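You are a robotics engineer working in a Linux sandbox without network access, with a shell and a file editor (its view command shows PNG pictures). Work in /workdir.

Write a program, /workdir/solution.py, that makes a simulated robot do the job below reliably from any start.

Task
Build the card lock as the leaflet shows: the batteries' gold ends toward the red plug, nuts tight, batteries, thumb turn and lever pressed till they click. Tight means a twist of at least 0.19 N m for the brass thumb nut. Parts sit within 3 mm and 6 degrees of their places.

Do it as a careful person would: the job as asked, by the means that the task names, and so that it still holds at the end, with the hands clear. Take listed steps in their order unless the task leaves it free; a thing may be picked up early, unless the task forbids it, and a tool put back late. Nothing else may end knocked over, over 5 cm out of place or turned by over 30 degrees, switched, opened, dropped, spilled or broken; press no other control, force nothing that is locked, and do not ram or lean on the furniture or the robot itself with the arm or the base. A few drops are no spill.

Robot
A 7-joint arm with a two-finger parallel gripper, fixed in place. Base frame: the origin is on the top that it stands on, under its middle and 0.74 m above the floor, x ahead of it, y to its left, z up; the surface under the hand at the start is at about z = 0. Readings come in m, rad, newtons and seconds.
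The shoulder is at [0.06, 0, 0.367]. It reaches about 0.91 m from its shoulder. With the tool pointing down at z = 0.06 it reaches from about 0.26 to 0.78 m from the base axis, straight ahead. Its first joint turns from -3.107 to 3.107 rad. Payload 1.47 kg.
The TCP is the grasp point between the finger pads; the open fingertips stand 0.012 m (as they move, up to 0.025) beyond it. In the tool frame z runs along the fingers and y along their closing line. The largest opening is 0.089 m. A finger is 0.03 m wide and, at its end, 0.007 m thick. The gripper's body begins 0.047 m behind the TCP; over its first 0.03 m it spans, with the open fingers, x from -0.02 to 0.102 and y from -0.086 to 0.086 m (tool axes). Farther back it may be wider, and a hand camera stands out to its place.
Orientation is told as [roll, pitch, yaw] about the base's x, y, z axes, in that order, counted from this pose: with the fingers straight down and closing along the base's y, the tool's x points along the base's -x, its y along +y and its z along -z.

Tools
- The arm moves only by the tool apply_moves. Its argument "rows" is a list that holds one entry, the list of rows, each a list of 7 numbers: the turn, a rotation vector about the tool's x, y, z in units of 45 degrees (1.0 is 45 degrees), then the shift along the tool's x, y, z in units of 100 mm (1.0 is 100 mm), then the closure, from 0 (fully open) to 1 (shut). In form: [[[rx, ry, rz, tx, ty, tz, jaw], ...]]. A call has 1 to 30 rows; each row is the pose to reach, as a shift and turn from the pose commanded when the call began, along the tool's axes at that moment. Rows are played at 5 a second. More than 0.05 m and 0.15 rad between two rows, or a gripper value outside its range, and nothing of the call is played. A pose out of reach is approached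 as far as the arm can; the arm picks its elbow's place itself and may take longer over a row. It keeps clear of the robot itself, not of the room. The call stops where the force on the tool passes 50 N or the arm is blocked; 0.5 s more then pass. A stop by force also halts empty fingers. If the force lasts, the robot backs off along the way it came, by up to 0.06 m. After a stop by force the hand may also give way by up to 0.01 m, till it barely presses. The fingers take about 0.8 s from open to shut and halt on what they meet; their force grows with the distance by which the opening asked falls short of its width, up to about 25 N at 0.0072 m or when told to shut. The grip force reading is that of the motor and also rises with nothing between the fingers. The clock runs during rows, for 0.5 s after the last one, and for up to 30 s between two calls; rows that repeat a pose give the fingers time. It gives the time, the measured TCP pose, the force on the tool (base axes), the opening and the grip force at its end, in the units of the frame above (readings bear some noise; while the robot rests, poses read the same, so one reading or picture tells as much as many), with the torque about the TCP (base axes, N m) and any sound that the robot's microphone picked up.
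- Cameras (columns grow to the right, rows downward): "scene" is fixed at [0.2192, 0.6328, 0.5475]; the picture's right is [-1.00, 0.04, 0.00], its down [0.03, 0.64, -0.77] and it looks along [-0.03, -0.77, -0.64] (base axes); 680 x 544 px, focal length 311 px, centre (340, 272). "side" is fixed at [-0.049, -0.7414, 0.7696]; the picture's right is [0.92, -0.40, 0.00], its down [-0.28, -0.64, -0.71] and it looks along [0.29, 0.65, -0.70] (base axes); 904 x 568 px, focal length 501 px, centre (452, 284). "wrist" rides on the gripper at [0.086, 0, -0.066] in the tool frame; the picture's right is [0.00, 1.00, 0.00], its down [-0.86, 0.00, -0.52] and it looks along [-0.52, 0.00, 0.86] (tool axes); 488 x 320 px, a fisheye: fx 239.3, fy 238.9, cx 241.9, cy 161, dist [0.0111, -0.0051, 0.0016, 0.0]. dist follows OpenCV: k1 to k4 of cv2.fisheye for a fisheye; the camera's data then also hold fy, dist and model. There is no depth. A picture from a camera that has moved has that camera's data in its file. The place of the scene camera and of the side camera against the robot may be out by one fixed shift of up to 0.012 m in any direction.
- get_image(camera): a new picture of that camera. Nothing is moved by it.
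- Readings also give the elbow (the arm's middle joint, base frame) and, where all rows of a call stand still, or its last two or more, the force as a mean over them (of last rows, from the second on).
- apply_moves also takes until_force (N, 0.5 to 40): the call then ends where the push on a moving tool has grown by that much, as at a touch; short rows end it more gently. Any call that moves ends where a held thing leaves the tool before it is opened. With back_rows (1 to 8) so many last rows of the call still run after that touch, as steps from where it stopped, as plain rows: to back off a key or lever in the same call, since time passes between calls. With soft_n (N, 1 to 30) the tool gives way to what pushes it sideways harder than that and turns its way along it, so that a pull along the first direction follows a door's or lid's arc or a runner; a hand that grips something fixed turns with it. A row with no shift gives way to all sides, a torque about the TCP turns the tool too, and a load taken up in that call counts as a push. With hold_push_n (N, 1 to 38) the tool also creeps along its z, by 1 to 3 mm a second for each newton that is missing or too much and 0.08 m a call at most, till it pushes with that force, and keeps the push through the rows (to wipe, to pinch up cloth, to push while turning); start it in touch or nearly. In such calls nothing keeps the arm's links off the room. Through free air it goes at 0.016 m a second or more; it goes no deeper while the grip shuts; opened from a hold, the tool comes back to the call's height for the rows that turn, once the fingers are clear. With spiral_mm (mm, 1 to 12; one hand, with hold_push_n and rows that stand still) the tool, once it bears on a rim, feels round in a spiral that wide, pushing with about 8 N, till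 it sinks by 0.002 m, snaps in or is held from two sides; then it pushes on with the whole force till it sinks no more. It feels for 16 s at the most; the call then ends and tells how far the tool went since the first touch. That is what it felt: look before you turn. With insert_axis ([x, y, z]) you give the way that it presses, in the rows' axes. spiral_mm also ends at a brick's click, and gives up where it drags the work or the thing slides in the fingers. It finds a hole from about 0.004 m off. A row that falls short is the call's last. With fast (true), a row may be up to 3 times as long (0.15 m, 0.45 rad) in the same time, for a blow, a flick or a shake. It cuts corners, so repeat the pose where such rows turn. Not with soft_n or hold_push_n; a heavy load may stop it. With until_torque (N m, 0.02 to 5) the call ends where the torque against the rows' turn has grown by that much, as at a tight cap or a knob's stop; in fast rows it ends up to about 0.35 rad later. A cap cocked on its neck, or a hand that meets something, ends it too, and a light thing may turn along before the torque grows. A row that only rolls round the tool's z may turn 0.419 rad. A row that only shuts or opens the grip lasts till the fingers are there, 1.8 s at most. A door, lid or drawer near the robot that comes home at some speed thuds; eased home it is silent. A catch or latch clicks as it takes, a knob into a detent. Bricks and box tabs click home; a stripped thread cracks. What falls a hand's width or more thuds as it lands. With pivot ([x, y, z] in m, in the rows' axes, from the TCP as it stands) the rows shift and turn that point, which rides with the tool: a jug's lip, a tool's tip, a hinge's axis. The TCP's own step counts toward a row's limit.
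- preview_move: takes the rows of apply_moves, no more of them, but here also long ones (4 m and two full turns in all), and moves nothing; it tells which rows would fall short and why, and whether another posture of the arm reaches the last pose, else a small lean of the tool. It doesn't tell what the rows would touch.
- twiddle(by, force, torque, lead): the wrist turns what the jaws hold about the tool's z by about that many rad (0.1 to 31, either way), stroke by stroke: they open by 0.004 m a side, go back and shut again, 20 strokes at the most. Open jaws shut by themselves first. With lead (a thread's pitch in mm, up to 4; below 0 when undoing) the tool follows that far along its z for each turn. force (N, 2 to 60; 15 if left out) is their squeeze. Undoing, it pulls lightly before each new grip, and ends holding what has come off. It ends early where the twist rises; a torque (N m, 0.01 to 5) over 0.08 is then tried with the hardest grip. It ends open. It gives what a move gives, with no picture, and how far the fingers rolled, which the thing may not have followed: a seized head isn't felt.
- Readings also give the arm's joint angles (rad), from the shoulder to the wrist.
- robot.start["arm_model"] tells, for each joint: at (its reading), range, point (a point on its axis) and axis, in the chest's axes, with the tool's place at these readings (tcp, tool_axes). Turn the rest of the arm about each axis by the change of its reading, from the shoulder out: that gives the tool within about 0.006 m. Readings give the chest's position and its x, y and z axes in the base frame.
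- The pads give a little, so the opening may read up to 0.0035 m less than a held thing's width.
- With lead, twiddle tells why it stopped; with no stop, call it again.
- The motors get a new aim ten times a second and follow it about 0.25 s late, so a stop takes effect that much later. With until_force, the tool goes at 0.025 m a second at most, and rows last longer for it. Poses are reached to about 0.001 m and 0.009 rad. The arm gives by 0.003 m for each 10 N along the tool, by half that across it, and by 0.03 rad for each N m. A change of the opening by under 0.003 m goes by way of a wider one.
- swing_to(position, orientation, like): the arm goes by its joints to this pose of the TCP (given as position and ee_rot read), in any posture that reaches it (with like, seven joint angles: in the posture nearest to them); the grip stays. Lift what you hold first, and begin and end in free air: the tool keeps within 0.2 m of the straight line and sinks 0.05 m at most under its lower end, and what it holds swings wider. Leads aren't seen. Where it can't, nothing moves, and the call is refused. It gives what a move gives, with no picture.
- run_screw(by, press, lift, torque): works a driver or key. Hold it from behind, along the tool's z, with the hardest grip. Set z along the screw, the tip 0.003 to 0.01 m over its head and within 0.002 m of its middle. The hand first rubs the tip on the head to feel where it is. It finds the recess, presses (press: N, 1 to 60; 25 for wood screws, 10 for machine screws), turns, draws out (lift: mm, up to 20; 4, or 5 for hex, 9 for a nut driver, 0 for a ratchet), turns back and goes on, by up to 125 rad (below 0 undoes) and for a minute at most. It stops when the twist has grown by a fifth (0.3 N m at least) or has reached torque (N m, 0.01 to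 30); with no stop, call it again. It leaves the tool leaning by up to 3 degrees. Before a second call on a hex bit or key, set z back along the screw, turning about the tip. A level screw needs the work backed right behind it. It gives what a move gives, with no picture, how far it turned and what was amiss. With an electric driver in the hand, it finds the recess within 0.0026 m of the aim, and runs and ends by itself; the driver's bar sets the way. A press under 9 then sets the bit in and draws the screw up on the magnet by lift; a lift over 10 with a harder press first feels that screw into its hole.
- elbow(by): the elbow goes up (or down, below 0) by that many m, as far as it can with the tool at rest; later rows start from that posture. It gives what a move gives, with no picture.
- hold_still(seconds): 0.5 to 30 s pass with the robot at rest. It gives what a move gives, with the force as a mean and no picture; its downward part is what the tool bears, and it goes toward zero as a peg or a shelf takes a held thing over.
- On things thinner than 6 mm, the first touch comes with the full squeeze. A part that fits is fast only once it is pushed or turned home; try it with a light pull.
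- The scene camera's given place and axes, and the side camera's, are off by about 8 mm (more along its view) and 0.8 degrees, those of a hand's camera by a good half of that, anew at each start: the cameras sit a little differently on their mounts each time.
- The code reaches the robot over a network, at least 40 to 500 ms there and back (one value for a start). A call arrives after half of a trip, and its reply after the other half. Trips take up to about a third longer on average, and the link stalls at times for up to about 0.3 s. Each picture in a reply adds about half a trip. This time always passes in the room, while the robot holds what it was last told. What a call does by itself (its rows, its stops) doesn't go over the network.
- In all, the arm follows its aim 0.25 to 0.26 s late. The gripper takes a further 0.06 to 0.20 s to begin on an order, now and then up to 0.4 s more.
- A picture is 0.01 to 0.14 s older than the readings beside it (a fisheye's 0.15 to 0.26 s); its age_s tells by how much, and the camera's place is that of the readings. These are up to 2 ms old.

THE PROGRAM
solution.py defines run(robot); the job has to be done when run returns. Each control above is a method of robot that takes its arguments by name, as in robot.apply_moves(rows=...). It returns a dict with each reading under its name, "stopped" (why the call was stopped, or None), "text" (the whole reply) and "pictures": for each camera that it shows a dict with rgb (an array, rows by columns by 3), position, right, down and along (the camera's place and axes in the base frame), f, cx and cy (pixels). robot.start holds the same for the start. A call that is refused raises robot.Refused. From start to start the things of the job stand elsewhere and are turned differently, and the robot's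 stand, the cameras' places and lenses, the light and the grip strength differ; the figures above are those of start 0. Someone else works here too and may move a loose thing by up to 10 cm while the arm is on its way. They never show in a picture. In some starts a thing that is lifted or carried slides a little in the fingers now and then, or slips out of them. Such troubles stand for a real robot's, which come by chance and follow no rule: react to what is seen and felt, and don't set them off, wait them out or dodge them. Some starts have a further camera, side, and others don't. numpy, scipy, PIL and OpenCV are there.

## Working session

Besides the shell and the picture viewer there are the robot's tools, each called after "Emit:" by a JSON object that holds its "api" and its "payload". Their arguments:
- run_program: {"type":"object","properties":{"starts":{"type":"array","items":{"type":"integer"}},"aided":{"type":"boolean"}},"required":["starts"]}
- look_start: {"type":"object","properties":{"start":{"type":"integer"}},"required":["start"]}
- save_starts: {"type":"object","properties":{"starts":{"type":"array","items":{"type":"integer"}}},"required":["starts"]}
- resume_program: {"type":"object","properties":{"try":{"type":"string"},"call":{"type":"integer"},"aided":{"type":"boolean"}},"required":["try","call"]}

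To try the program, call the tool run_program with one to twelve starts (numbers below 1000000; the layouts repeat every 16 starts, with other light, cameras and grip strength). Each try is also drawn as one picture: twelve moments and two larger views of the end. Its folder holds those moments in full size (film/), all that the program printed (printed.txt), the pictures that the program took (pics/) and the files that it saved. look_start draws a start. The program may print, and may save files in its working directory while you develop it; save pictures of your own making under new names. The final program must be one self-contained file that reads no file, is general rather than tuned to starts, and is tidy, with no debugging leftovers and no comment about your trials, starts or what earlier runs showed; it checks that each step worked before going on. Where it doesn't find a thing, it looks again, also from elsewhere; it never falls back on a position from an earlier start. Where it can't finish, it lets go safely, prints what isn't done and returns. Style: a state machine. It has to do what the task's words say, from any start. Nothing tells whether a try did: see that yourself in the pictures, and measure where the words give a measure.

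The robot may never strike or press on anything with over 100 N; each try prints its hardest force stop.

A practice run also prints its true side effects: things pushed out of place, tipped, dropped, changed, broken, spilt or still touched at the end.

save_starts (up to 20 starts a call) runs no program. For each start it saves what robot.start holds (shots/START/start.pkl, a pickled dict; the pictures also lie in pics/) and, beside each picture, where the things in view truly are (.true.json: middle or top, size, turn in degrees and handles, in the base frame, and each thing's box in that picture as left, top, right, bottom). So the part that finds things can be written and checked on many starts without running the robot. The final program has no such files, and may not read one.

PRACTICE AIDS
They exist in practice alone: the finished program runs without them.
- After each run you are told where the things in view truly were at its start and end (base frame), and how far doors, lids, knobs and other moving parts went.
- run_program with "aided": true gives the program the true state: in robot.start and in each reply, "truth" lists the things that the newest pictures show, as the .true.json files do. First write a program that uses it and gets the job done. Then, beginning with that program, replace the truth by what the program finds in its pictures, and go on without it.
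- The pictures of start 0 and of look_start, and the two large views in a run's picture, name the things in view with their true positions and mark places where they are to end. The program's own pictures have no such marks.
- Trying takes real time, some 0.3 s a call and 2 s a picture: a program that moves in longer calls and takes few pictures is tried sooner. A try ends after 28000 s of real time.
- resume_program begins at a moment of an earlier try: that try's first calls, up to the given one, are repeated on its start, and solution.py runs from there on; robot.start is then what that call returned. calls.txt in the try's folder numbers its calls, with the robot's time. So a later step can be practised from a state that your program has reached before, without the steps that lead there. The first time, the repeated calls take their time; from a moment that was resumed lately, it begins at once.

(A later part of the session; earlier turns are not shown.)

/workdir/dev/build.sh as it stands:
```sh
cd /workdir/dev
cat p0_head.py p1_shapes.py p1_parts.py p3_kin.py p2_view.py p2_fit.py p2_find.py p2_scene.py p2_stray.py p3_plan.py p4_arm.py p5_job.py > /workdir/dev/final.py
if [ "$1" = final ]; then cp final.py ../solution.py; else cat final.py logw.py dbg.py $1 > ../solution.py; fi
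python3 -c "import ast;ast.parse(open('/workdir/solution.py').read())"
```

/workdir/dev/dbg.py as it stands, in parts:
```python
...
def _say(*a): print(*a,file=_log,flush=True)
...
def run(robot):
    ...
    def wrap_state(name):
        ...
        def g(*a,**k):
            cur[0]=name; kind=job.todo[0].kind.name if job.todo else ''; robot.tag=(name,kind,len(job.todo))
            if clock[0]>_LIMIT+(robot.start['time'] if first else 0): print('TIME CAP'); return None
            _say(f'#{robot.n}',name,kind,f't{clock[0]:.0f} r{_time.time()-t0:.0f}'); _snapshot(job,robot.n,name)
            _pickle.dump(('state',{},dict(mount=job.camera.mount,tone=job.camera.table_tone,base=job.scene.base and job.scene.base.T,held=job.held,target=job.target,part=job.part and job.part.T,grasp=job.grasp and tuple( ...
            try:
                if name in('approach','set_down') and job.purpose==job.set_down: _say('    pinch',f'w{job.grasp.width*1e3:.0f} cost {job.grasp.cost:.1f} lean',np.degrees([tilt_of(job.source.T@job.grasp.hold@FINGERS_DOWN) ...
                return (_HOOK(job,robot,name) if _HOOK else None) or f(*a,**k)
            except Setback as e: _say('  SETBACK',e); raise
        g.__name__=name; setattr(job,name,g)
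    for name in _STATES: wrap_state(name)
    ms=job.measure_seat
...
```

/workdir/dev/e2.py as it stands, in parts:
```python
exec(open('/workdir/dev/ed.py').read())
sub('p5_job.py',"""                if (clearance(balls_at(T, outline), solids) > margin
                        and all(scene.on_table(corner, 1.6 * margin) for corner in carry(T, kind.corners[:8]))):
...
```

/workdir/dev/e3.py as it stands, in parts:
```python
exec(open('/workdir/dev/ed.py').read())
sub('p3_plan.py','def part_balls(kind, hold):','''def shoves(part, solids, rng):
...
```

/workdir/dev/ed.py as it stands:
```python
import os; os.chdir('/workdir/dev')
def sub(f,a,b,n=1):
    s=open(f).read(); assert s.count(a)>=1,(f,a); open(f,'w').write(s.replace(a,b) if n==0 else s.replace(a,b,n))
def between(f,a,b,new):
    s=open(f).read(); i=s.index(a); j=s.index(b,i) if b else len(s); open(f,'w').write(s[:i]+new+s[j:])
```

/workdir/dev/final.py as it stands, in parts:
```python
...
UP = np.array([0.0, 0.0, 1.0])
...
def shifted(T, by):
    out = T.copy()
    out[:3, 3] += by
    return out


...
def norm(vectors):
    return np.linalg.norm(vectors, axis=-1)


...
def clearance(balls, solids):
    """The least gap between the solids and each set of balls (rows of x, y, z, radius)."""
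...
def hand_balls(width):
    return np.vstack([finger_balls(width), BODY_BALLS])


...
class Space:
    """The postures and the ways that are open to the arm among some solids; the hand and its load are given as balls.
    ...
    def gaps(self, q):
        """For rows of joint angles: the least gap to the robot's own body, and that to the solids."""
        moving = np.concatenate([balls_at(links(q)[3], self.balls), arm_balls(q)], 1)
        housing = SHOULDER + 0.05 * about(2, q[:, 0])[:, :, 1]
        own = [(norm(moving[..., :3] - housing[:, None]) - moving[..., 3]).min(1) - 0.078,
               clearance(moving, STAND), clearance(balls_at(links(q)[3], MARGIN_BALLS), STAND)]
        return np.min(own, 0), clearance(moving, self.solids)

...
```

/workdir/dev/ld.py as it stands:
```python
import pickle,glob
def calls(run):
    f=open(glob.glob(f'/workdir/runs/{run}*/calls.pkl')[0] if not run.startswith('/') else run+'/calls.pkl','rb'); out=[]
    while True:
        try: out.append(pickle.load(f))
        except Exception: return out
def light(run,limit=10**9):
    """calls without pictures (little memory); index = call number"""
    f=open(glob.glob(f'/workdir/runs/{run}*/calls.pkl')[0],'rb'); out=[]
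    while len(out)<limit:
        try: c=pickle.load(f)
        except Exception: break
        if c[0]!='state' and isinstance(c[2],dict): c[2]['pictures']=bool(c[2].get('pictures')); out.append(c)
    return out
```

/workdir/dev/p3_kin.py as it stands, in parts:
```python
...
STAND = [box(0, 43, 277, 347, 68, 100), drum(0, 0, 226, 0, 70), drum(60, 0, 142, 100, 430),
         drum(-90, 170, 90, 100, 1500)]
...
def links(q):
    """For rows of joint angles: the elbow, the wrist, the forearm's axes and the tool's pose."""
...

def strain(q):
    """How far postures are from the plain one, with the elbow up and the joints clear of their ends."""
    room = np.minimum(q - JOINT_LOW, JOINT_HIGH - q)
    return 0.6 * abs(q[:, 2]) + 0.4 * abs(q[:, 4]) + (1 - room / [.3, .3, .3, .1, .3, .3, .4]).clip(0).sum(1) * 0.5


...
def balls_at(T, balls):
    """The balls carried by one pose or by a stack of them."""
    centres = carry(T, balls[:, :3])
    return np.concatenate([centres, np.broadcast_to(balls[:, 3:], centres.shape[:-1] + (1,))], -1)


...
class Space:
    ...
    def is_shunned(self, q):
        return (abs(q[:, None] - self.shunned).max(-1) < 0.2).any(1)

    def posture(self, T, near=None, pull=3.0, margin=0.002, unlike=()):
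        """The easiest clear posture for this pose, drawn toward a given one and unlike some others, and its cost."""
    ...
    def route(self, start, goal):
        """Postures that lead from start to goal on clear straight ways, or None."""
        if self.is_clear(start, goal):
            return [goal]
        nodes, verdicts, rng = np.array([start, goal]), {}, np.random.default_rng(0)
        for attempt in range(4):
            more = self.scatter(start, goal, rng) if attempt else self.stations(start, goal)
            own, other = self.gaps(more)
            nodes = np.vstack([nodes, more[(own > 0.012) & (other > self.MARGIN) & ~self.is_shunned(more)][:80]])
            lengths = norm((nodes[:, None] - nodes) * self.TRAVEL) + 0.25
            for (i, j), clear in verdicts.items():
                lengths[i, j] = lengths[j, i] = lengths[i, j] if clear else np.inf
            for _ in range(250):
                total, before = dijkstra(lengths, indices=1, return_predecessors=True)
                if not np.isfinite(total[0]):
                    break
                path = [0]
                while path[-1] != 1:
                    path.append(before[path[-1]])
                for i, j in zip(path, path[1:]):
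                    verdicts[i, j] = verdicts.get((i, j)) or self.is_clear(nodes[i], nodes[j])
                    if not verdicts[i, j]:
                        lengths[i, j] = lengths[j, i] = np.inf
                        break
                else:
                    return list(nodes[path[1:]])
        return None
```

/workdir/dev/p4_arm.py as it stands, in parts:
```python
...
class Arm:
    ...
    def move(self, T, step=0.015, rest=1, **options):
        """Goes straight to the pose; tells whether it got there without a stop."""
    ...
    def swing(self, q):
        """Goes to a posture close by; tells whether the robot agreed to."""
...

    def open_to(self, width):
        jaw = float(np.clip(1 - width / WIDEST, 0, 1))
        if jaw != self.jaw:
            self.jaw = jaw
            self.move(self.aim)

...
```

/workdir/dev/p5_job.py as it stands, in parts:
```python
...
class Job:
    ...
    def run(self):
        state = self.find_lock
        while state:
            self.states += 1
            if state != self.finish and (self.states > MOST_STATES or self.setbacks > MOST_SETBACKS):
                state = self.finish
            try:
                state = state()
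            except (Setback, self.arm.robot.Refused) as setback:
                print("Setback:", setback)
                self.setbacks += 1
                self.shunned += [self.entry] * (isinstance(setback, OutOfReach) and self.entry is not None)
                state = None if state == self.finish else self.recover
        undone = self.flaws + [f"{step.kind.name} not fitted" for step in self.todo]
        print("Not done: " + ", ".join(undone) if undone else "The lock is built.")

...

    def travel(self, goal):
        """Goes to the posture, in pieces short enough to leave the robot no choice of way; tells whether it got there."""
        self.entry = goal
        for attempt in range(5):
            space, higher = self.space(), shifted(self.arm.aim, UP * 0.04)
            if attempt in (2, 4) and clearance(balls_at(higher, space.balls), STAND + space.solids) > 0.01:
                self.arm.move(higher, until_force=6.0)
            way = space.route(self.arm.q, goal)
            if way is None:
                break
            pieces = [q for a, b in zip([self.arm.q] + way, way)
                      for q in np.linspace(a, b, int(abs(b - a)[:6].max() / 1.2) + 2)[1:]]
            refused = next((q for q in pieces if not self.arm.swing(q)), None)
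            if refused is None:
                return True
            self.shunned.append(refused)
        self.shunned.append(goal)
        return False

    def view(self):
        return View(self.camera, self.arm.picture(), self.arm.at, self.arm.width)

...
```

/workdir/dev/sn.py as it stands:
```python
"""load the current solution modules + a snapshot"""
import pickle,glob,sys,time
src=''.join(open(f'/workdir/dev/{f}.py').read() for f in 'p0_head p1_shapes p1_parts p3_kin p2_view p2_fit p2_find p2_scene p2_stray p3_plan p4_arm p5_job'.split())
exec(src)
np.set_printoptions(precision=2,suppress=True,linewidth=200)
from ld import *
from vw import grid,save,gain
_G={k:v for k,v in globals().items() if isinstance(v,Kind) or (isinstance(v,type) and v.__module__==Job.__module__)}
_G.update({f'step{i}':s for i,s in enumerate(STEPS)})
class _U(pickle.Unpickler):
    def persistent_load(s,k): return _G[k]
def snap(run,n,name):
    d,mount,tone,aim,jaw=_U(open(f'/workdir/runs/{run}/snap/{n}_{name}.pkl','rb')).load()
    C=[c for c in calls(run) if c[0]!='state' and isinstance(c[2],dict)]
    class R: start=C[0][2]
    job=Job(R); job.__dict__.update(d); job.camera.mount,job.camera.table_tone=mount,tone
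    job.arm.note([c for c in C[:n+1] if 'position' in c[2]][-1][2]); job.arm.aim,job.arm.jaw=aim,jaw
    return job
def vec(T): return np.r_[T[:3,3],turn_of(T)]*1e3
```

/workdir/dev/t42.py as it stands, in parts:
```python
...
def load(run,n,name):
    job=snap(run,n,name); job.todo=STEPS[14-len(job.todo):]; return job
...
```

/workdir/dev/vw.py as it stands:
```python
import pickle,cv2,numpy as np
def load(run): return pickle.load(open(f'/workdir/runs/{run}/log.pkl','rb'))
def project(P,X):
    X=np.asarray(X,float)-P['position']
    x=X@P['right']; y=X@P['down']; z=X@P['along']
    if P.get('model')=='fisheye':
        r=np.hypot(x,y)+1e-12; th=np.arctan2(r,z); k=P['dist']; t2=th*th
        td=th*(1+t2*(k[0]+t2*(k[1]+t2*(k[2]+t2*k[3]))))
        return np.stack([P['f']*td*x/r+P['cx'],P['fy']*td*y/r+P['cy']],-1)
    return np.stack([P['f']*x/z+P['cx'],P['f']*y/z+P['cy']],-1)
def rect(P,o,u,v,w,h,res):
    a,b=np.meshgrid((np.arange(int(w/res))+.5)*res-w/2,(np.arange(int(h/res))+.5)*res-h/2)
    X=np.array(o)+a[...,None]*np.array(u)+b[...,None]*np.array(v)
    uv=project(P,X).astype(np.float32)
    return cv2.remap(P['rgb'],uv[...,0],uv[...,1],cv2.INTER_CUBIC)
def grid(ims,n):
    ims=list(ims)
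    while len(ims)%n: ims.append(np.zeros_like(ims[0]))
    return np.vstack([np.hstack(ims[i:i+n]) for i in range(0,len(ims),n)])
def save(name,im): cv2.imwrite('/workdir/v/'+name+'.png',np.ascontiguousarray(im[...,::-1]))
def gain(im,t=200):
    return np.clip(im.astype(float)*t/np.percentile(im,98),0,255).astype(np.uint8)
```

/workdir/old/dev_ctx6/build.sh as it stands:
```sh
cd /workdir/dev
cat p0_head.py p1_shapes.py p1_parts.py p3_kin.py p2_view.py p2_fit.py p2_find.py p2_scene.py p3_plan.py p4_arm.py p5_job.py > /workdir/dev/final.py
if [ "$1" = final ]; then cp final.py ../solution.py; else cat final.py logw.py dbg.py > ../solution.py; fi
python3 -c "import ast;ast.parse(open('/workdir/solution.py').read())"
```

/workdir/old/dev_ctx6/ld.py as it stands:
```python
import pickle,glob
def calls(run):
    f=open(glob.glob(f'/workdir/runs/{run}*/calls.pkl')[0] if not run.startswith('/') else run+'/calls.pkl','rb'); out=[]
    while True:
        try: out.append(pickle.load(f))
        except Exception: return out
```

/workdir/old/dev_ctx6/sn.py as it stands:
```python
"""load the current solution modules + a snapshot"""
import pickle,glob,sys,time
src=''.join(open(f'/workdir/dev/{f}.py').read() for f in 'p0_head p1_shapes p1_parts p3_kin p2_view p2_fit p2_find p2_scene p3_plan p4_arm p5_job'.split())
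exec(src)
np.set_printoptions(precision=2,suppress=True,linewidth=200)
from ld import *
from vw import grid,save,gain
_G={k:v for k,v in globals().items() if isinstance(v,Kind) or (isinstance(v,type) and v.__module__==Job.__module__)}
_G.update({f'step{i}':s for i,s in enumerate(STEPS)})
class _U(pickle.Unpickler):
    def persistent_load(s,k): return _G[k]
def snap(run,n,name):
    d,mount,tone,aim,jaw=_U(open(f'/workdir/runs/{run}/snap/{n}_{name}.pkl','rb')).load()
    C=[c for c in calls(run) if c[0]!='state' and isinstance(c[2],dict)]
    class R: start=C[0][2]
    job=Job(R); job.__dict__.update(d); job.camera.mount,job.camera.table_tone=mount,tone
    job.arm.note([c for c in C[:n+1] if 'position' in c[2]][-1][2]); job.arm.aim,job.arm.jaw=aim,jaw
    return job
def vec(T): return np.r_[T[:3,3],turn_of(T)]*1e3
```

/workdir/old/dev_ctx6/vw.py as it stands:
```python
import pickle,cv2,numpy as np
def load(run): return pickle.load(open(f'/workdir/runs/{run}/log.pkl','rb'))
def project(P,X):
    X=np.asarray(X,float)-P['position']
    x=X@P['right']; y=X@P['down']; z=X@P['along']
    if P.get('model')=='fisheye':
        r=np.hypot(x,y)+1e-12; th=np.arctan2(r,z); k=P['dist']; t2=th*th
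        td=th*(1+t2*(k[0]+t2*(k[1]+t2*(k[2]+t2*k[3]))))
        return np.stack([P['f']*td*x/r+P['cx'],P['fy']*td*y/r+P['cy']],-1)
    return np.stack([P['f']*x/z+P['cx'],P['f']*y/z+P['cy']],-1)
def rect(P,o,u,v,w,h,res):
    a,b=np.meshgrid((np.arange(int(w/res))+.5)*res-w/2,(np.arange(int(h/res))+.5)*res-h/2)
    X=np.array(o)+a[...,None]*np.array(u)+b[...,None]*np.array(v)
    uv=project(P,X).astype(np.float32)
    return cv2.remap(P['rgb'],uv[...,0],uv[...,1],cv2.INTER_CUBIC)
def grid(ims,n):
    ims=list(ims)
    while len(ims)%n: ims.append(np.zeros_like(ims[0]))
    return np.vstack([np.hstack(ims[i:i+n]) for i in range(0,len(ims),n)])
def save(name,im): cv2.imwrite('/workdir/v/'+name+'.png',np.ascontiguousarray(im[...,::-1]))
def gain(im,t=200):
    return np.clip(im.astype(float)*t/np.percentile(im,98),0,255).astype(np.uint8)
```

```bash
cd /workdir/dev; cat > t116.py <<'E'
exec(open('/workdir/dev/sn.py').read())
M=pickle.load(open('/workdir/dev/moves.pkl','rb'))
R=[(np.array(like),np.array(q0),msg.startswith('REF'),q) for run,n,call,st,q,w,msg,like,q0,dt in M if call=='swing_to' and like is not None]
Q=np.array([r[0] for r in R]); Q0=np.array([r[1] for r in R]); ref=np.array([r[2] for r in R])
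far=Space(hand_balls(0.05),[],[]).gaps(Q)[0]>0.03
e6=[-1.3,-0.6,-0.4,-0.3,-0.2,-0.1,0,0.1,0.2,0.3,0.4,0.5,0.7,2.1]; e5=[0,0.3,0.6,1.0,1.5,2,2.5,3.1]
for a,b in zip(e6,e6[1:]):
    print(f'{a:5.1f}',' '.join(f'{(m&ref).sum():3d}/{m.sum():<4d}' for c,d in zip(e5,e5[1:]) for m in [far&(Q[:,5]>=a)&(Q[:,5]<b)&(abs(Q[:,4])>=c)&(abs(Q[:,4])<d)]))
ok=[(r[0],np.array(r[3])) for r in R if not r[2]]
d=np.array([abs(a-b).max() for a,b in ok]); q6=np.array([a[5] for a,b in ok])
for a,b in zip(e6,e6[1:]): m=(q6>=a)&(q6<b); print(a,np.percentile(d[m],[50,90,100]),end=' | ')
E
timeout 500 python3 t116.py
```

```text
 -1.3   0/2      0/1      1/4      3/4      8/21     0/8      4/13  
 -0.6   0/1      0/0      0/1      0/5      5/8      2/7      3/19  
 -0.4   0/1      0/0      0/1      0/4      3/6      0/1      6/15  
 -0.3   0/0      0/0      0/2      1/2      5/14     3/4      1/5   
 -0.2   0/3      0/1      2/3      9/15     6/13     3/4      0/0   
 -0.1   0/7      0/0      2/4      7/16     5/12     2/5      0/0   
  0.0   0/54     0/1      7/16     4/10     3/16     0/5      0/0   
  0.1   1/126    0/5      6/12     4/8      2/8      0/1      0/0   
  0.2   6/222    1/6      4/13     2/6      1/2      0/0      0/0   
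  0.3   5/428    0/22     0/8      0/7      0/1      0/0      0/0   
  0.4   0/520    0/5      0/9      0/3      0/0      0/0      0/0   
  0.5   6/1171   0/48     0/29     0/4      0/0      0/0      0/0   
  0.7   2/1839   2/414    0/72     0/12     0/0      0/0      0/0   
-1.3 [0.04 0.07 0.81] | -0.6 [0.04 0.1  0.13] | -0.4 [0.05 0.07 0.1 ] | -0.3 [0.04 0.11 0.17] | -0.2 [0.06 0.11 0.19] | -0.1 [0.05 0.19 0.73] | 0 [0.05 0.19 0.41] | 0.1 [0.04 0.14 0.48] | 0.2 [0.03 0.13 1.06] | 0.3 [0.03 0.1  0.45] | 0.4 [0.02 0.1  1.21] | 0.5 [0.02 0.07 1.44] | 0.7 [0.02 0.06 0.92] | 
```

```bash
cd /workdir/dev; cat > /tmp/e1.py <<'E'
exec(open('/workdir/dev/ed.py').read())
f='p3_kin.py'
sub(f,'''def strain(q):''','''def is_awkward(q):
    """Whether the wrist is both turned and nearly straight, where the robot often finds no way to a posture."""
    return (abs(q[:, 5]) < 0.3) & (abs(q[:, 4]) > 0.6)


def strain(q):''')
sub(f,'''    return 0.6 * abs(q[:, 2]) + 0.4 * abs(q[:, 4]) + (1 - room / [.3, .3, .3, .1, .3, .3, .4]).clip(0).sum(1) * 0.5
''','''    cramped = (1 - room / [0.3, 0.3, 0.3, 0.1, 0.3, 0.3, 0.4]).clip(0).sum(1)
    return 0.6 * abs(q[:, 2]) + 0.4 * abs(q[:, 4]) + 0.5 * cramped + is_awkward(q)


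def stops_between(a, b):
    """Postures on the straight way in joint space to which the robot swings without a detour, the best first."""
    q = np.linspace(a, b, int(abs(b - a)[:6].max() / 0.15) + 2)
    points, ranked = links(q)[3][:, :3, 3], []
    for k in range(1, len(q)):
        stray = norm(points[:k + 1] - np.linspace(points[0], points[k], k + 1)).max()
        sink = min(points[0, 2], points[k, 2]) - points[:k + 1, 2].min()
        if k == 1 or stray < 0.1 and sink < 0.02 and k < 15:
            ranked.append((k < len(q) - 1 and (k > 8 or is_awkward(q)[k]), -k))
    return [q[-k] for _, k in sorted(ranked)]
''')
sub(f,'''            nodes = np.vstack([nodes, more[(own > 0.012) & (other > self.MARGIN) & ~self.is_shunned(more)][:80]])
''','''            usable = (own > 0.012) & (other > self.MARGIN) & ~self.is_shunned(more) & ~is_awkward(more)
            nodes = np.vstack([nodes, more[usable][:80]])
''')
f='p5_job.py'
between(f,'    def travel(self, goal):','    def view(self):','''    def travel(self, goal):
        """Goes to the posture by a clear route; tells whether it got there."""
        self.entry = goal
        for attempt in range(5):
            space, higher = self.space(), shifted(self.arm.aim, UP * 0.04)
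            if attempt in (2, 4) and clearance(balls_at(higher, space.balls), STAND + space.solids) > 0.01:
                self.arm.move(higher, until_force=6.0)
            way = space.route(self.arm.q, goal)
            if way is None:
                break
            refused = next((q for q in way if not self.arm.sweep(q)), None)
            if refused is None:
                return True
            self.shunned.append(refused)
        self.shunned.append(goal)
        return False

''')
f='p4_arm.py'
sub(f,'''    def open_to(self, width):''','''    def sweep(self, goal):
        """Goes straight in joint space, in swings that leave the robot no choice of way; tells whether it got there."""
        start = self.q
        while start is not None and norm(start - goal) > 1e-6:
            start = next((q for q in stops_between(start, goal)[:12] if self.swing(q)), None)
        return start is not None

    def open_to(self, width):''')
sub('p5_job.py','''            except (Setback, self.arm.robot.Refused) as setback:''','''            except (Setback, self.arm.robot.Refused, ValueError, IndexError) as setback:''')
sub('dbg.py','''            except Setback as e: _say('  SETBACK',e); raise''','''            except Setback as e: _say('  SETBACK',e); raise
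            except Exception:
                import traceback; _say('  EXC',traceback.format_exc()); raise''')
E
python3 /tmp/e1.py; cat > t117.py <<'E'
exec(open('/workdir/dev/sn.py').read())
a=np.array([-0.3,0.35,-0.5,2.73,-2.66,-0.49,1.8]); b=np.array([-0.6,0.1,0,2.4,0,0.9,0.2])
for x,y in ((a,b),(b,a),(b,b+0.05),(b,b+(2,0,0,0,0,0,3))): print([round(float((q-x)[:6]@(y-x)[:6]/((y-x)[:6]@(y-x)[:6])),2) for q in stops_between(x,y)])
E
timeout 100 python3 t117.py; grep -n "self.q\b\|arm.q\b" p5_job.py | wc -l
```

```text
[0.11, 0.06, 0.33, 0.28, 0.22, 0.17]
[0.39, 0.33, 0.28, 0.22, 0.17, 0.11, 0.06, 0.67, 0.61, 0.56, 0.5, 0.44]
[1.0]
[0.57, 0.5, 0.43, 0.36, 0.29, 0.21, 0.14, 0.07, 0.71, 0.64]
6
```

```bash
cd /workdir/dev; bash build.sh; python3 lint.py | tail -4; cp final.py /workdir/old/final_before039.py
```

```text
unused globals []
attrs never read []
attrs never set ['MARGIN', 'Refused', 'TRAVEL', 'binary_erosion', 'default_rng', 'equations', 'findall', 'get_image', 'label', 'maximum_filter', 'start']
long lines 54 max 144 lines 2227
```

Emit:
{"api": "run_program", "payload": {"starts": [160,161,163,165,166,167,168,169,171,172,173,178], "aided": true}}

```text
start 160: the program ran to its end; ended at 1461 s after 688 calls; force stops 0; side effects: none; picture: runs/039_start160/film.png
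truly, at the start (base frame, m): square spindle middle [0.236, -0.31, 0.027], turned -90.0 degrees; brass cam middle [0.211, -0.373, 0.006], turned 2.0 degrees; motor unit middle [0.146, -0.501, 0.009], turned -99.0 degrees; reader board middle [0.28, 0.424, 0.007], turned 78.0 degrees; battery holder middle [0.198, 0.288, 0.009], turned 173.0 degrees; lock cover middle [0.419, -0.046, 0.014], turned -93.0 degrees; blue battery middle [0.479, 0.322, 0.007], turned 132.0 degrees; blue battery middle [0.44, 0.17, 0.007], turned -67.0 degrees; blue battery middle [0.084, 0.323, 0.007], turned -54.0 degrees; blue battery middle [0.187, 0.188, 0.007], turned 134.0 degrees; brass thumb nut middle [0.328, 0.155, 0.007], turned 45.0 degrees; brass thumb nut middle [0.152, -0.114, 0.007], turned -12.0 degrees; thumb turn middle [0.224, -0.471, 0.014], turned -150.0 degrees; lever handle middle [0.4, -0.387, 0.02], turned -128.0 degrees; leaflet middle [0.598, -0.005, 0.133], turned -90.0 degrees
truly, at the end (base frame, m): square spindle middle [0.276, -0.15, 0.07], turned -91.0 degrees; brass cam middle [0.276, -0.149, 0.064], turned -2.0 degrees; motor unit middle [0.276, -0.1, 0.056], turned -90.0 degrees; reader board middle [0.275, -0.058, 0.059], turned -90.0 degrees; battery holder middle [0.276, 0.025, 0.056], turned -90.0 degrees; lock cover middle [0.276, -0.05, 0.06], turned -90.0 degrees; blue battery middle [0.261, 0.052, 0.058], turned -90.0 degrees; blue battery middle [0.291, 0.052, 0.058], turned -90.0 degrees; blue battery middle [0.291, -0.003, 0.058], turned -90.0 degrees; brass thumb nut middle [0.276, 0.093, 0.081], turned 21.0 degrees; brass thumb nut middle [0.276, -0.193, 0.081], turned 100.0 degrees; thumb turn middle [0.276, -0.1, 0.088], turned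 -90.0 degrees; lever handle middle [0.326, -0.15, 0.094], turned -90.0 degrees; leaflet middle [0.598, -0.005, 0.133], turned -90.0 degrees
The lock is built.

start 161: the program ran to its end; ended at 1871 s after 765 calls; force stops 0; side effects: none; picture: runs/039_start161/film.png
truly, at the start (base frame, m): square spindle middle [0.236, -0.41, 0.027], turned -90.0 degrees; brass cam middle [0.44, -0.645, 0.006], turned -97.0 degrees; motor unit middle [0.176, -0.364, 0.009], turned -8.0 degrees; reader board middle [0.198, 0.358, 0.007], turned 165.0 degrees; battery holder middle [0.235, 0.226, 0.009], turned -71.0 degrees; lock cover middle [0.396, -0.162, 0.014], turned 87.0 degrees; blue battery middle [0.313, 0.246, 0.007], turned 64.0 degrees; blue battery middle [0.329, 0.148, 0.011], turned -17.0 degrees; blue battery middle [0.463, 0.168, 0.007], turned 83.0 degrees; blue battery middle [0.426, 0.259, 0.007], turned 89.0 degrees; brass thumb nut middle [0.488, 0.226, 0.007], turned 9.0 degrees; brass thumb nut middle [0.111, -0.541, 0.007], turned -128.0 degrees; thumb turn middle [0.235, -0.603, 0.014], turned -63.0 degrees; lever handle middle [0.39, -0.493, 0.02], turned 73.0 degrees; leaflet middle [0.567, -0.146, 0.133], turned -86.0 degrees
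truly, at the end (base frame, m): square spindle middle [0.276, -0.25, 0.07], turned -89.0 degrees; brass cam middle [0.276, -0.25, 0.064], turned -87.0 degrees; motor unit middle [0.276, -0.201, 0.056], turned 90.0 degrees; reader board middle [0.275, -0.158, 0.059], turned -90.0 degrees; battery holder middle [0.276, -0.076, 0.056], turned -90.0 degrees; lock cover middle [0.276, -0.15, 0.06], turned -90.0 degrees; blue battery middle [0.261, -0.049, 0.058], turned -91.0 degrees; blue battery middle [0.291, -0.104, 0.058], turned -90.0 degrees; blue battery middle [0.291, -0.049, 0.058], turned -90.0 degrees; blue battery middle [0.261, -0.104, 0.058], turned -90.0 degrees; brass thumb nut middle [0.276, -0.007, 0.081], turned -35.0 degrees; brass thumb nut middle [0.276, -0.293, 0.081], turned -112.0 degrees; thumb turn middle [0.276, -0.2, 0.088], turned -90.0 degrees; lever handle middle [0.327, -0.25, 0.094], turned -90.0 degrees; leaflet middle [0.567, -0.146, 0.133], turned -86.0 degrees
The lock is built.

start 163: the program ran to its end; ended at 1510 s after 741 calls; force stops 0; side effects: none; picture: runs/039_start163/film.png
truly, at the start (base frame, m): square spindle middle [0.236, -0.46, 0.027], turned -90.0 degrees; brass cam middle [0.078, -0.255, 0.006], turned -167.0 degrees; motor unit middle [0.373, -0.617, 0.009], turned 157.0 degrees; reader board middle [0.466, 0.139, 0.007], turned -113.0 degrees; battery holder middle [0.201, 0.065, 0.009], turned -63.0 degrees; lock cover middle [0.429, -0.218, 0.014], turned -89.0 degrees; blue battery middle [0.425, 0.3, 0.007], turned -115.0 degrees; blue battery middle [0.316, 0.264, 0.007], turned -76.0 degrees; blue battery middle [0.166, 0.203, 0.007], turned -68.0 degrees; blue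 battery middle [0.288, 0.326, 0.007], turned -140.0 degrees; brass thumb nut middle [0.367, 0.229, 0.007], turned 53.0 degrees; brass thumb nut middle [0.132, -0.39, 0.007], turned 144.0 degrees; thumb turn middle [0.272, -0.601, 0.014], turned -159.0 degrees; lever handle middle [0.346, -0.439, 0.02], turned 17.0 degrees; leaflet middle [0.597, -0.222, 0.133], turned -89.0 degrees
truly, at the end (base frame, m): square spindle middle [0.276, -0.3, 0.07], turned -91.0 degrees; brass cam middle [0.276, -0.299, 0.064], turned 178.0 degrees; motor unit middle [0.276, -0.25, 0.056], turned 90.0 degrees; reader board middle [0.276, -0.207, 0.059], turned -90.0 degrees; battery holder middle [0.276, -0.126, 0.056], turned -90.0 degrees; lock cover middle [0.276, -0.2, 0.06], turned -90.0 degrees; blue battery middle [0.261, -0.153, 0.058], turned -91.0 degrees; blue battery middle [0.261, -0.099, 0.058], turned -90.0 degrees; blue battery middle [0.291, -0.153, 0.058], turned -90.0 degrees; blue battery middle [0.291, -0.099, 0.058], turned -91.0 degrees; brass thumb nut middle [0.276, -0.057, 0.081], turned -6.0 degrees; brass thumb nut middle [0.276, -0.343, 0.081], turned 147.0 degrees; thumb turn middle [0.276, -0.25, 0.088], turned -90.0 degrees; lever handle middle [0.326, -0.3, 0.094], turned -90.0 degrees; leaflet middle [0.597, -0.222, 0.133], turned -89.0 degrees
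Setback: the part slipped out of the fingers
The lock is built.

start 165: the program ran to its end; ended at 1578 s after 771 calls; force stops 0; side effects: none; picture: runs/039_start165/film.png
truly, at the start (base frame, m): square spindle middle [0.236, -0.36, 0.027], turned -90.0 degrees; brass cam middle [0.504, -0.398, 0.006], turned 23.0 degrees; motor unit middle [0.088, -0.524, 0.009], turned -66.0 degrees; reader board middle [0.507, 0.335, 0.007], turned 168.0 degrees; battery holder middle [0.238, 0.31, 0.009], turned 96.0 degrees; lock cover middle [0.407, -0.137, 0.014], turned 81.0 degrees; blue battery middle [0.243, 0.144, 0.007], turned -22.0 degrees; blue battery middle [0.151, 0.237, 0.007], turned 137.0 degrees; blue battery middle [0.465, 0.225, 0.007], turned -124.0 degrees; blue battery middle [0.162, -0.129, 0.007], turned 29.0 degrees; brass thumb nut middle [0.425, 0.096, 0.007], turned 128.0 degrees; brass thumb nut middle [0.348, -0.615, 0.007], turned -97.0 degrees; thumb turn middle [0.099, -0.261, 0.014], turned -66.0 degrees; lever handle middle [0.219, -0.444, 0.02], turned -74.0 degrees; leaflet middle [0.587, -0.069, 0.133], turned -90.0 degrees
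truly, at the end (base frame, m): square spindle middle [0.276, -0.2, 0.07], turned -91.0 degrees; brass cam middle [0.276, -0.199, 0.064], turned -3.0 degrees; motor unit middle [0.276, -0.15, 0.056], turned -90.0 degrees; reader board middle [0.276, -0.108, 0.059], turned -90.0 degrees; battery holder middle [0.276, -0.026, 0.056], turned -90.0 degrees; lock cover middle [0.276, -0.1, 0.06], turned -90.0 degrees; blue battery middle [0.291, 0.001, 0.058], turned -89.0 degrees; blue battery middle [0.261, 0.001, 0.058], turned -89.0 degrees; blue battery middle [0.292, -0.053, 0.058], turned -90.0 degrees; brass thumb nut middle [0.276, 0.043, 0.081], turned 101.0 degrees; brass thumb nut middle [0.276, -0.243, 0.081], turned -108.0 degrees; thumb turn middle [0.276, -0.15, 0.088], turned -90.0 degrees; lever handle middle [0.327, -0.2, 0.094], turned -90.0 degrees; leaflet middle [0.587, -0.069, 0.133], turned -90.0 degrees
Setback: the part slipped out of the fingers
The lock is built.

start 166: the program ran to its end; ended at 1334 s after 583 calls; force stops 0; side effects: none; picture: runs/039_start166/film.png
truly, at the start (base frame, m): square spindle middle [0.236, -0.41, 0.027], turned -90.0 degrees; brass cam middle [0.312, -0.37, 0.006], turned -63.0 degrees; motor unit middle [0.298, -0.474, 0.009], turned 107.0 degrees; reader board middle [0.385, 0.348, 0.007], turned 52.0 degrees; battery holder middle [0.183, 0.053, 0.009], turned 81.0 degrees; lock cover middle [0.386, -0.16, 0.014], turned -94.0 degrees; blue battery middle [0.505, 0.046, 0.007], turned -5.0 degrees; blue battery middle [0.446, 0.144, 0.007], turned 76.0 degrees; blue battery middle [0.183, 0.288, 0.007], turned 74.0 degrees; blue battery middle [0.272, 0.218, 0.007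], turned 20.0 degrees; brass thumb nut middle [0.479, 0.275, 0.007], turned 113.0 degrees; brass thumb nut middle [0.135, -0.246, 0.007], turned -100.0 degrees; thumb turn middle [0.437, -0.555, 0.014], turned -101.0 degrees; lever handle middle [0.065, -0.35, 0.02], turned 22.0 degrees; leaflet middle [0.578, -0.245, 0.133], turned -86.0 degrees
truly, at the end (base frame, m): square spindle middle [0.276, -0.25, 0.07], turned -91.0 degrees; brass cam middle [0.276, -0.251, 0.064], turned -91.0 degrees; motor unit middle [0.276, -0.2, 0.056], turned 91.0 degrees; reader board middle [0.276, -0.158, 0.059], turned -90.0 degrees; battery holder middle [0.276, -0.076, 0.056], turned -90.0 degrees; lock cover middle [0.276, -0.15, 0.06], turned -90.0 degrees; blue battery middle [0.261, -0.104, 0.058], turned -90.0 degrees; blue battery middle [0.291, -0.103, 0.058], turned -90.0 degrees; blue battery middle [0.261, -0.049, 0.058], turned -90.0 degrees; blue battery middle [0.291, -0.049, 0.058], turned -90.0 degrees; brass thumb nut middle [0.276, -0.007, 0.081], turned 84.0 degrees; brass thumb nut middle [0.276, -0.293, 0.081], turned -111.0 degrees; thumb turn middle [0.276, -0.2, 0.088], turned -90.0 degrees; lever handle middle [0.326, -0.25, 0.094], turned -90.0 degrees; leaflet middle [0.578, -0.245, 0.133], turned -86.0 degrees
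The lock is built.

start 167: the program ran to its end; ended at 1455 s after 677 calls; force stops 0; side effects: none; picture: runs/039_start167/film.png
truly, at the start (base frame, m): square spindle middle [0.236, -0.46, 0.027], turned -90.0 degrees; brass cam middle [0.294, -0.563, 0.006], turned 25.0 degrees; motor unit middle [0.162, -0.543, 0.009], turned -13.0 degrees; reader board middle [0.471, 0.183, 0.007], turned -163.0 degrees; battery holder middle [0.221, 0.315, 0.009], turned 97.0 degrees; lock cover middle [0.397, -0.238, 0.014], turned 95.0 degrees; blue battery middle [0.44, 0.112, 0.007], turned 158.0 degrees; blue battery middle [0.407, -0.036, 0.007], turned 130.0 degrees; blue battery middle [0.172, -0.006, 0.007], turned 58.0 degrees; blue battery middle [0.399, -0.006, 0.007], turned 1.0 degrees; brass thumb nut middle [0.533, 0.077, 0.007], turned 61.0 degrees; brass thumb nut middle [0.329, -0.665, 0.007], turned 18.0 degrees; thumb turn middle [0.127, -0.615, 0.014], turned 137.0 degrees; lever handle middle [0.115, -0.292, 0.02], turned 178.0 degrees; leaflet middle [0.572, -0.278, 0.133], turned -94.0 degrees
truly, at the end (base frame, m): square spindle middle [0.276, -0.3, 0.07], turned -90.0 degrees; brass cam middle [0.276, -0.3, 0.064], turned 0.0 degrees; motor unit middle [0.276, -0.249, 0.056], turned 90.0 degrees; reader board middle [0.276, -0.208, 0.059], turned -90.0 degrees; battery holder middle [0.275, -0.126, 0.056], turned -90.0 degrees; lock cover middle [0.276, -0.2, 0.06], turned -90.0 degrees; blue battery middle [0.261, -0.099, 0.058], turned -90.0 degrees; blue battery middle [0.291, -0.099, 0.058], turned -89.0 degrees; blue battery middle [0.261, -0.154, 0.058], turned -90.0 degrees; brass thumb nut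 middle [0.276, -0.057, 0.081], turned 27.0 degrees; brass thumb nut middle [0.276, -0.343, 0.081], turned 26.0 degrees; thumb turn middle [0.276, -0.25, 0.088], turned 90.0 degrees; lever handle middle [0.327, -0.3, 0.094], turned -90.0 degrees; leaflet middle [0.572, -0.278, 0.133], turned -94.0 degrees
The lock is built.

start 168: the program ran to its end; ended at 1404 s after 637 calls; force stops 0; side effects: none; picture: runs/039_start168/film.png
truly, at the start (base frame, m): square spindle middle [0.236, -0.51, 0.027], turned -90.0 degrees; brass cam middle [0.321, -0.562, 0.006], turned -78.0 degrees; motor unit middle [0.098, -0.387, 0.009], turned 136.0 degrees; reader board middle [0.449, 0.047, 0.007], turned 145.0 degrees; battery holder middle [0.253, 0.074, 0.009], turned -72.0 degrees; lock cover middle [0.386, -0.311, 0.014], turned -85.0 degrees; blue battery middle [0.438, 0.241, 0.007], turned -74.0 degrees; blue battery middle [0.355, -0.098, 0.007], turned -86.0 degrees; blue battery middle [0.13, 0.258, 0.007], turned -13.0 degrees; blue battery middle [0.343, 0.235, 0.007], turned -180.0 degrees; brass thumb nut middle [0.354, 0.166, 0.007], turned -47.0 degrees; brass thumb nut middle [0.225, -0.65, 0.007], turned -106.0 degrees; thumb turn middle [0.423, -0.551, 0.014], turned 34.0 degrees; lever handle middle [0.407, -0.636, 0.02], turned 89.0 degrees
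truly, at the end (base frame, m): square spindle middle [0.276, -0.35, 0.07], turned -89.0 degrees; brass cam middle [0.277, -0.35, 0.064], turned -88.0 degrees; motor unit middle [0.276, -0.301, 0.056], turned 90.0 degrees; reader board middle [0.277, -0.257, 0.059], turned -90.0 degrees; battery holder middle [0.276, -0.176, 0.056], turned -90.0 degrees; lock cover middle [0.276, -0.25, 0.06], turned -90.0 degrees; blue battery middle [0.261, -0.149, 0.058], turned -90.0 degrees; blue battery middle [0.261, -0.203, 0.058], turned -91.0 degrees; blue battery middle [0.291, -0.149, 0.058], turned -90.0 degrees; brass thumb nut middle [0.276, -0.107, 0.081], turned -125.0 degrees; brass thumb nut middle [0.276, -0.393, 0.081], turned -127.0 degrees; thumb turn middle [0.276, -0.3, 0.088], turned 90.0 degrees; lever handle middle [0.326, -0.35, 0.094], turned -90.0 degrees; leaflet middle [0.589, -0.245, 0.133], turned -90.0 degrees
The lock is built.

start 169: the program ran to its end; ended at 2500 s after 1198 calls; force stops 0; side effects: none; picture: runs/039_start169/film.png
truly, at the start (base frame, m): square spindle middle [0.186, -0.41, 0.027], turned -90.0 degrees; brass cam middle [0.442, -0.449, 0.006], turned 93.0 degrees; motor unit middle [0.112, -0.643, 0.009], turned 83.0 degrees; reader board middle [0.215, 0.331, 0.007], turned -92.0 degrees; battery holder middle [0.179, 0.166, 0.009], turned 110.0 degrees; lock cover middle [0.358, -0.189, 0.014], turned -79.0 degrees; blue battery middle [0.394, 0.103, 0.007], turned -165.0 degrees; blue battery middle [0.385, 0.159, 0.007], turned -121.0 degrees; blue battery middle [0.326, 0.029, 0.007], turned -35.0 degrees; blue battery middle [0.308, 0.268, 0.007], turned 79.0 degrees; brass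 thumb nut middle [0.476, 0.101, 0.007], turned -169.0 degrees; brass thumb nut middle [0.342, -0.496, 0.007], turned -135.0 degrees; thumb turn middle [0.412, -0.511, 0.014], turned -73.0 degrees; lever handle middle [0.107, -0.546, 0.02], turned 78.0 degrees; leaflet middle [0.53, -0.15, 0.133], turned -90.0 degrees
truly, at the end (base frame, m): square spindle middle [0.226, -0.25, 0.07], turned -89.0 degrees; brass cam middle [0.227, -0.25, 0.064], turned 93.0 degrees; motor unit middle [0.226, -0.2, 0.056], turned 90.0 degrees; reader board middle [0.225, -0.159, 0.059], turned -90.0 degrees; battery holder middle [0.226, -0.076, 0.056], turned -90.0 degrees; lock cover middle [0.226, -0.149, 0.06], turned -90.0 degrees; blue battery middle [0.241, -0.048, 0.058], turned -91.0 degrees; blue battery middle [0.211, -0.103, 0.058], turned -90.0 degrees; blue battery middle [0.211, -0.048, 0.058], turned -90.0 degrees; blue battery middle [0.241, -0.103, 0.058], turned -90.0 degrees; brass thumb nut middle [0.226, -0.293, 0.081], turned 54.0 degrees; brass thumb nut middle [0.226, -0.007, 0.081], turned 145.0 degrees; thumb turn middle [0.226, -0.199, 0.088], turned -90.0 degrees; lever handle middle [0.276, -0.249, 0.094], turned -90.0 degrees; leaflet middle [0.53, -0.15, 0.133], turned -90.0 degrees
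Setback: the part slipped out of the fingers
Setback: the spindle doesn't go on
Setback: the part slipped out of the fingers
The lock is built.

start 171: the program ran to its end; ended at 1695 s after 717 calls; force stops 0; side effects: none; picture: runs/039_start171/film.png
truly, at the start (base frame, m): square spindle middle [0.236, -0.11, 0.027], turned -90.0 degrees; brass cam middle [0.386, -0.004, 0.006], turned -147.0 degrees; motor unit middle [0.384, -0.242, 0.009], turned -32.0 degrees; reader board middle [0.216, 0.403, 0.007], turned 147.0 degrees; battery holder middle [0.194, 0.618, 0.009], turned -96.0 degrees; lock cover middle [0.384, 0.197, 0.014], turned -87.0 degrees; blue battery middle [0.281, 0.593, 0.007], turned -16.0 degrees; blue battery middle [0.467, 0.526, 0.007], turned 40.0 degrees; blue battery middle [0.574, 0.34, 0.007], turned 108.0 degrees; blue battery middle [0.354, 0.499, 0.011], turned 121.0 degrees; brass thumb nut middle [0.04, 0.494, 0.007], turned -4.0 degrees; brass thumb nut middle [0.175, -0.027, 0.007], turned -66.0 degrees; thumb turn middle [0.345, -0.1, 0.014], turned 18.0 degrees; lever handle middle [0.502, -0.218, 0.02], turned -101.0 degrees
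truly, at the end (base frame, m): square spindle middle [0.276, 0.05, 0.07], turned -90.0 degrees; brass cam middle [0.276, 0.05, 0.064], turned -89.0 degrees; motor unit middle [0.275, 0.099, 0.056], turned 90.0 degrees; reader board middle [0.277, 0.142, 0.059], turned -90.0 degrees; battery holder middle [0.276, 0.224, 0.056], turned -90.0 degrees; lock cover middle [0.276, 0.15, 0.06], turned -90.0 degrees; blue battery middle [0.261, 0.252, 0.058], turned -90.0 degrees; blue battery middle [0.291, 0.252, 0.058], turned -90.0 degrees; blue battery middle [0.291, 0.197, 0.058], turned -90.0 degrees; blue battery middle [0.261, 0.197, 0.058], turned -89.0 degrees; brass thumb nut middle [0.276, 0.293, 0.081], turned -63.0 degrees; brass thumb nut middle [0.276, 0.007, 0.081], turned -36.0 degrees; thumb turn middle [0.276, 0.1, 0.088], turned 90.0 degrees; lever handle middle [0.327, 0.049, 0.094], turned -90.0 degrees; leaflet middle [0.548, 0.066, 0.133], turned -89.0 degrees
Setback: no way to the nut
Setback: no way to the nut
The lock is built.

start 172: the program ran to its end; ended at 1333 s after 609 calls; force stops 0; side effects: none; picture: runs/039_start172/film.png
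truly, at the start (base frame, m): square spindle middle [0.018, -0.315, 0.027], turned -135.0 degrees; brass cam middle [-0.211, -0.364, 0.006], turned -88.0 degrees; motor unit middle [0.143, -0.446, 0.009], turned 103.0 degrees; reader board middle [0.338, 0.185, 0.007], turned -89.0 degrees; battery holder middle [0.407, 0.037, 0.009], turned 7.0 degrees; lock cover middle [0.272, -0.275, 0.014], turned 42.0 degrees; blue battery middle [0.603, -0.103, 0.007], turned -164.0 degrees; blue battery middle [0.547, -0.055, 0.007], turned -152.0 degrees; blue battery middle [0.68, -0.081, 0.007], turned 119.0 degrees; blue battery middle [0.593, 0.107, 0.007], turned -8.0 degrees; brass thumb nut middle [0.498, 0.1, 0.007], turned 135.0 degrees; brass thumb nut middle [-0.006, -0.169, 0.007], turned -115.0 degrees; thumb turn middle [0.036, -0.443, 0.014], turned -84.0 degrees; lever handle middle [0.067, -0.578, 0.02], turned 10.0 degrees; leaflet middle [0.443, -0.349, 0.133], turned -131.0 degrees
truly, at the end (base frame, m): square spindle middle [0.16, -0.231, 0.07], turned -135.0 degrees; brass cam middle [0.159, -0.231, 0.064], turned -44.0 degrees; motor unit middle [0.195, -0.196, 0.056], turned 45.0 degrees; reader board middle [0.225, -0.166, 0.059], turned -135.0 degrees; battery holder middle [0.283, -0.107, 0.056], turned -135.0 degrees; lock cover middle [0.231, -0.16, 0.06], turned -135.0 degrees; blue battery middle [0.275, -0.137, 0.058], turned -135.0 degrees; blue battery middle [0.292, -0.077, 0.058], turned -135.0 degrees; blue battery middle [0.254, -0.116, 0.058], turned -135.0 degrees; blue battery middle [0.313, -0.099, 0.058], turned -135.0 degrees; brass thumb nut middle [0.332, -0.059, 0.081], turned 78.0 degrees; brass thumb nut middle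 [0.129, -0.261, 0.081], turned -96.0 degrees; thumb turn middle [0.196, -0.195, 0.088], turned -135.0 degrees; lever handle middle [0.196, -0.266, 0.094], turned -135.0 degrees; leaflet middle [0.443, -0.349, 0.133], turned -131.0 degrees
The lock is built.

start 173: the program ran to its end; ended at 1568 s after 633 calls; force stops 0; side effects: none; picture: runs/039_start173/film.png
truly, at the start (base frame, m): square spindle middle [0.089, -0.245, 0.027], turned -135.0 degrees; brass cam middle [0.15, -0.281, 0.006], turned -145.0 degrees; motor unit middle [0.063, -0.411, 0.009], turned 117.0 degrees; reader board middle [0.486, 0.257, 0.007], turned 31.0 degrees; battery holder middle [0.469, 0.128, 0.009], turned 88.0 degrees; lock cover middle [0.322, -0.227, 0.014], turned -138.0 degrees; blue battery middle [0.785, 0.144, 0.007], turned 144.0 degrees; blue battery middle [0.647, 0.207, 0.007], turned -50.0 degrees; blue battery middle [0.68, 0.074, 0.007], turned 179.0 degrees; blue battery middle [0.255, 0.118, 0.007], turned -134.0 degrees; brass thumb nut middle [0.663, 0.139, 0.007], turned -35.0 degrees; brass thumb nut middle [-0.003, -0.424, 0.007], turned -32.0 degrees; thumb turn middle [0.169, -0.389, 0.014], turned -47.0 degrees; lever handle middle [0.035, -0.273, 0.02], turned 24.0 degrees; leaflet middle [0.507, -0.267, 0.133], turned -135.0 degrees
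truly, at the end (base frame, m): square spindle middle [0.23, -0.16, 0.07], turned -44.0 degrees; brass cam middle [0.23, -0.16, 0.064], turned -134.0 degrees; motor unit middle [0.266, -0.123, 0.056], turned -135.0 degrees; reader board middle [0.295, -0.094, 0.059], turned -135.0 degrees; battery holder middle [0.354, -0.037, 0.056], turned -135.0 degrees; lock cover middle [0.301, -0.089, 0.06], turned -135.0 degrees; blue battery middle [0.345, -0.066, 0.058], turned -136.0 degrees; blue battery middle [0.324, -0.045, 0.058], turned -135.0 degrees; blue battery middle [0.362, -0.007, 0.058], turned -135.0 degrees; blue battery middle [0.384, -0.028, 0.058], turned -135.0 degrees; brass thumb nut middle [0.402, 0.012, 0.081], turned -79.0 degrees; brass thumb nut middle [0.2, -0.19, 0.081], turned -21.0 degrees; thumb turn middle [0.266, -0.124, 0.088], turned 45.0 degrees; lever handle middle [0.266, -0.195, 0.094], turned -135.0 degrees; leaflet middle [0.507, -0.267, 0.133], turned -135.0 degrees
The lock is built.

start 178: the program ran to its end; ended at 2412 s after 1394 calls; force stops 0; side effects: none; picture: runs/039_start178/film.png
truly, at the start (base frame, m): square spindle middle [0.186, -0.46, 0.027], turned -90.0 degrees; brass cam middle [0.168, -0.547, 0.006], turned 172.0 degrees; motor unit middle [0.104, -0.462, 0.009], turned 103.0 degrees; reader board middle [0.069, 0.245, 0.007], turned 142.0 degrees; battery holder middle [0.179, 0.079, 0.009], turned -92.0 degrees; lock cover middle [0.383, -0.198, 0.014], turned -92.0 degrees; blue battery middle [0.226, 0.112, 0.007], turned 125.0 degrees; blue battery middle [0.372, 0.003, 0.007], turned -157.0 degrees; blue battery middle [0.151, -0.058, 0.007], turned -126.0 degrees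; blue battery middle [0.436, 0.107, 0.007], turned -61.0 degrees; brass thumb nut middle [0.222, 0.257, 0.007], turned -37.0 degrees; brass thumb nut middle [0.363, -0.5, 0.007], turned -143.0 degrees; thumb turn middle [0.133, -0.361, 0.014], turned 74.0 degrees; lever handle middle [0.47, -0.57, 0.02], turned -100.0 degrees; leaflet middle [0.538, -0.215, 0.133], turned -90.0 degrees
truly, at the end (base frame, m): square spindle middle [0.226, -0.3, 0.07], turned -89.0 degrees; brass cam middle [0.225, -0.301, 0.064], turned -179.0 degrees; motor unit middle [0.226, -0.251, 0.056], turned 90.0 degrees; reader board middle [0.226, -0.208, 0.059], turned -90.0 degrees; battery holder middle [0.226, -0.127, 0.056], turned -90.0 degrees; lock cover middle [0.383, -0.198, 0.014], turned -92.0 degrees; blue battery middle [0.21, -0.154, 0.058], turned -90.0 degrees; blue battery middle [0.211, -0.099, 0.058], turned -90.0 degrees; blue battery middle [0.083, -0.051, 0.007], turned -128.0 degrees; blue battery middle [0.241, -0.1, 0.058], turned -89.0 degrees; brass thumb nut middle [0.222, 0.257, 0.007], turned -37.0 degrees; brass thumb nut middle [0.363, -0.5, 0.007], turned -143.0 degrees; thumb turn middle [0.133, -0.361, 0.014], turned 74.0 degrees; lever handle middle [0.47, -0.57, 0.02], turned -100.0 degrees; leaflet middle [0.538, -0.215, 0.133], turned -90.0 degrees
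Setback: no way to the battery
Setback: a pose was out of reach
Not done: battery not fitted, cover not fitted, nut not fitted, nut not fitted, thumb turn not fitted, lever not fitted
```

```bash
cd /workdir/dev; awk '/choose battery/{c++} c>=4' ../runs/039_start178/log.txt | grep -v "survey\|hunt" | cut -c1-190 | head -24; timeout 200 python3 t99.py 039_start178 battery | tail -22 | cut -c1-200; cat t99.py
```

```text
#410 choose battery t713 r1078
#412 approach battery t722 r1087
#420 take battery t731 r1100
#423 bring battery t736 r1105
#425 align battery t739 r1110
    inhand [0.7 0.2 0. ] tilt 4
#427 lower battery t740 r1113
#429 insert battery t743 r1119
    #430 t745 z85.1 F[ 1.  0. -1.] w13.9 d[0.  0.2 4.9] r[3. 3. 4.] TOUCH 
#430 release battery t745 r1124
    #431 t746 z85.1 F[ 0. -0.  1.] w21.7 d[0.  0.3 4.9] r[3. 3. 4.]  
    #432 t748 z85.0 F[-0. -0.  1.] w21.7  
    #433 t751 z135.7 F[ 0.  2. -0.] w21.7  
#433 press battery t751 r1128
    #434 t752 z135.7 F[ 1.  0. -1.] w0.0  
    #435 t753 z114.7 F[-1.  0. -1.] w0.0  
    #436 t757 z93.0 F[0. 0. 0.] w0.0 TOUCH 
    #437 t760 z89.0 F[-1.  1.  4.] w0.0 TOUCH {'heard': 'snap'}
    #438 t761 z133.4 F[-0.  1.  0.] w0.0  
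#438 verify battery t761 r1145
    seat 0.83 [-0.36  0.95 -0.11] click True
#448 choose battery t775 r1163
#450 approach battery t781 r1168
#458 take battery t791 r1182
0  [179.  79.   9.] tilt 0 turn None [ 0. 17.]
325 ('inspect', 'battery holder') [ 85. 301.   9.] tilt 0 turn None [ 0. 17.]
350 ('align', 'battery holder') [ 226. -126.   78.] tilt 1 turn None [69. 87.]
362 ('verify', 'battery holder') [ 226. -127.   56.] tilt 0 turn None [47. 64.]
404 ('verify', 'battery') [ 226. -126.   56.] tilt 0 turn None [47. 64.]
484 ('verify', 'battery') [ 226. -127.   56.] tilt 0 turn None [47. 64.]
exec(open('/workdir/dev/p0_head.py').read()); exec(open('/workdir/dev/ld.py').read())
import sys
np.set_printoptions(precision=1,suppress=True,linewidth=200)
run,name=sys.argv[1:3]; C=light(run); B=None; last=None
for n,(nm,kw,r,tag,_) in enumerate(C):
    for t in r.get('truth') or []:
        if 'lock base' in t['name'] and B is None: B=t; print({k:v for k,v in t.items() if k!='box'})
    tr=[t for t in r.get('truth') or [] if name in t['name']]
    if tr and r['pictures']:
        t=tr[0]; key=(np.round(np.array(t['centre'])*1e3/1.5).tolist(),t['tilt'],round(t.get('turn') or 0))
        if key!=last: print(n,tag and tag[:2],np.array(t['centre'])*1e3,'tilt',t['tilt'],'turn',t.get('turn'),np.array(t['foot_top_z'])*1e3)
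        last=key
```

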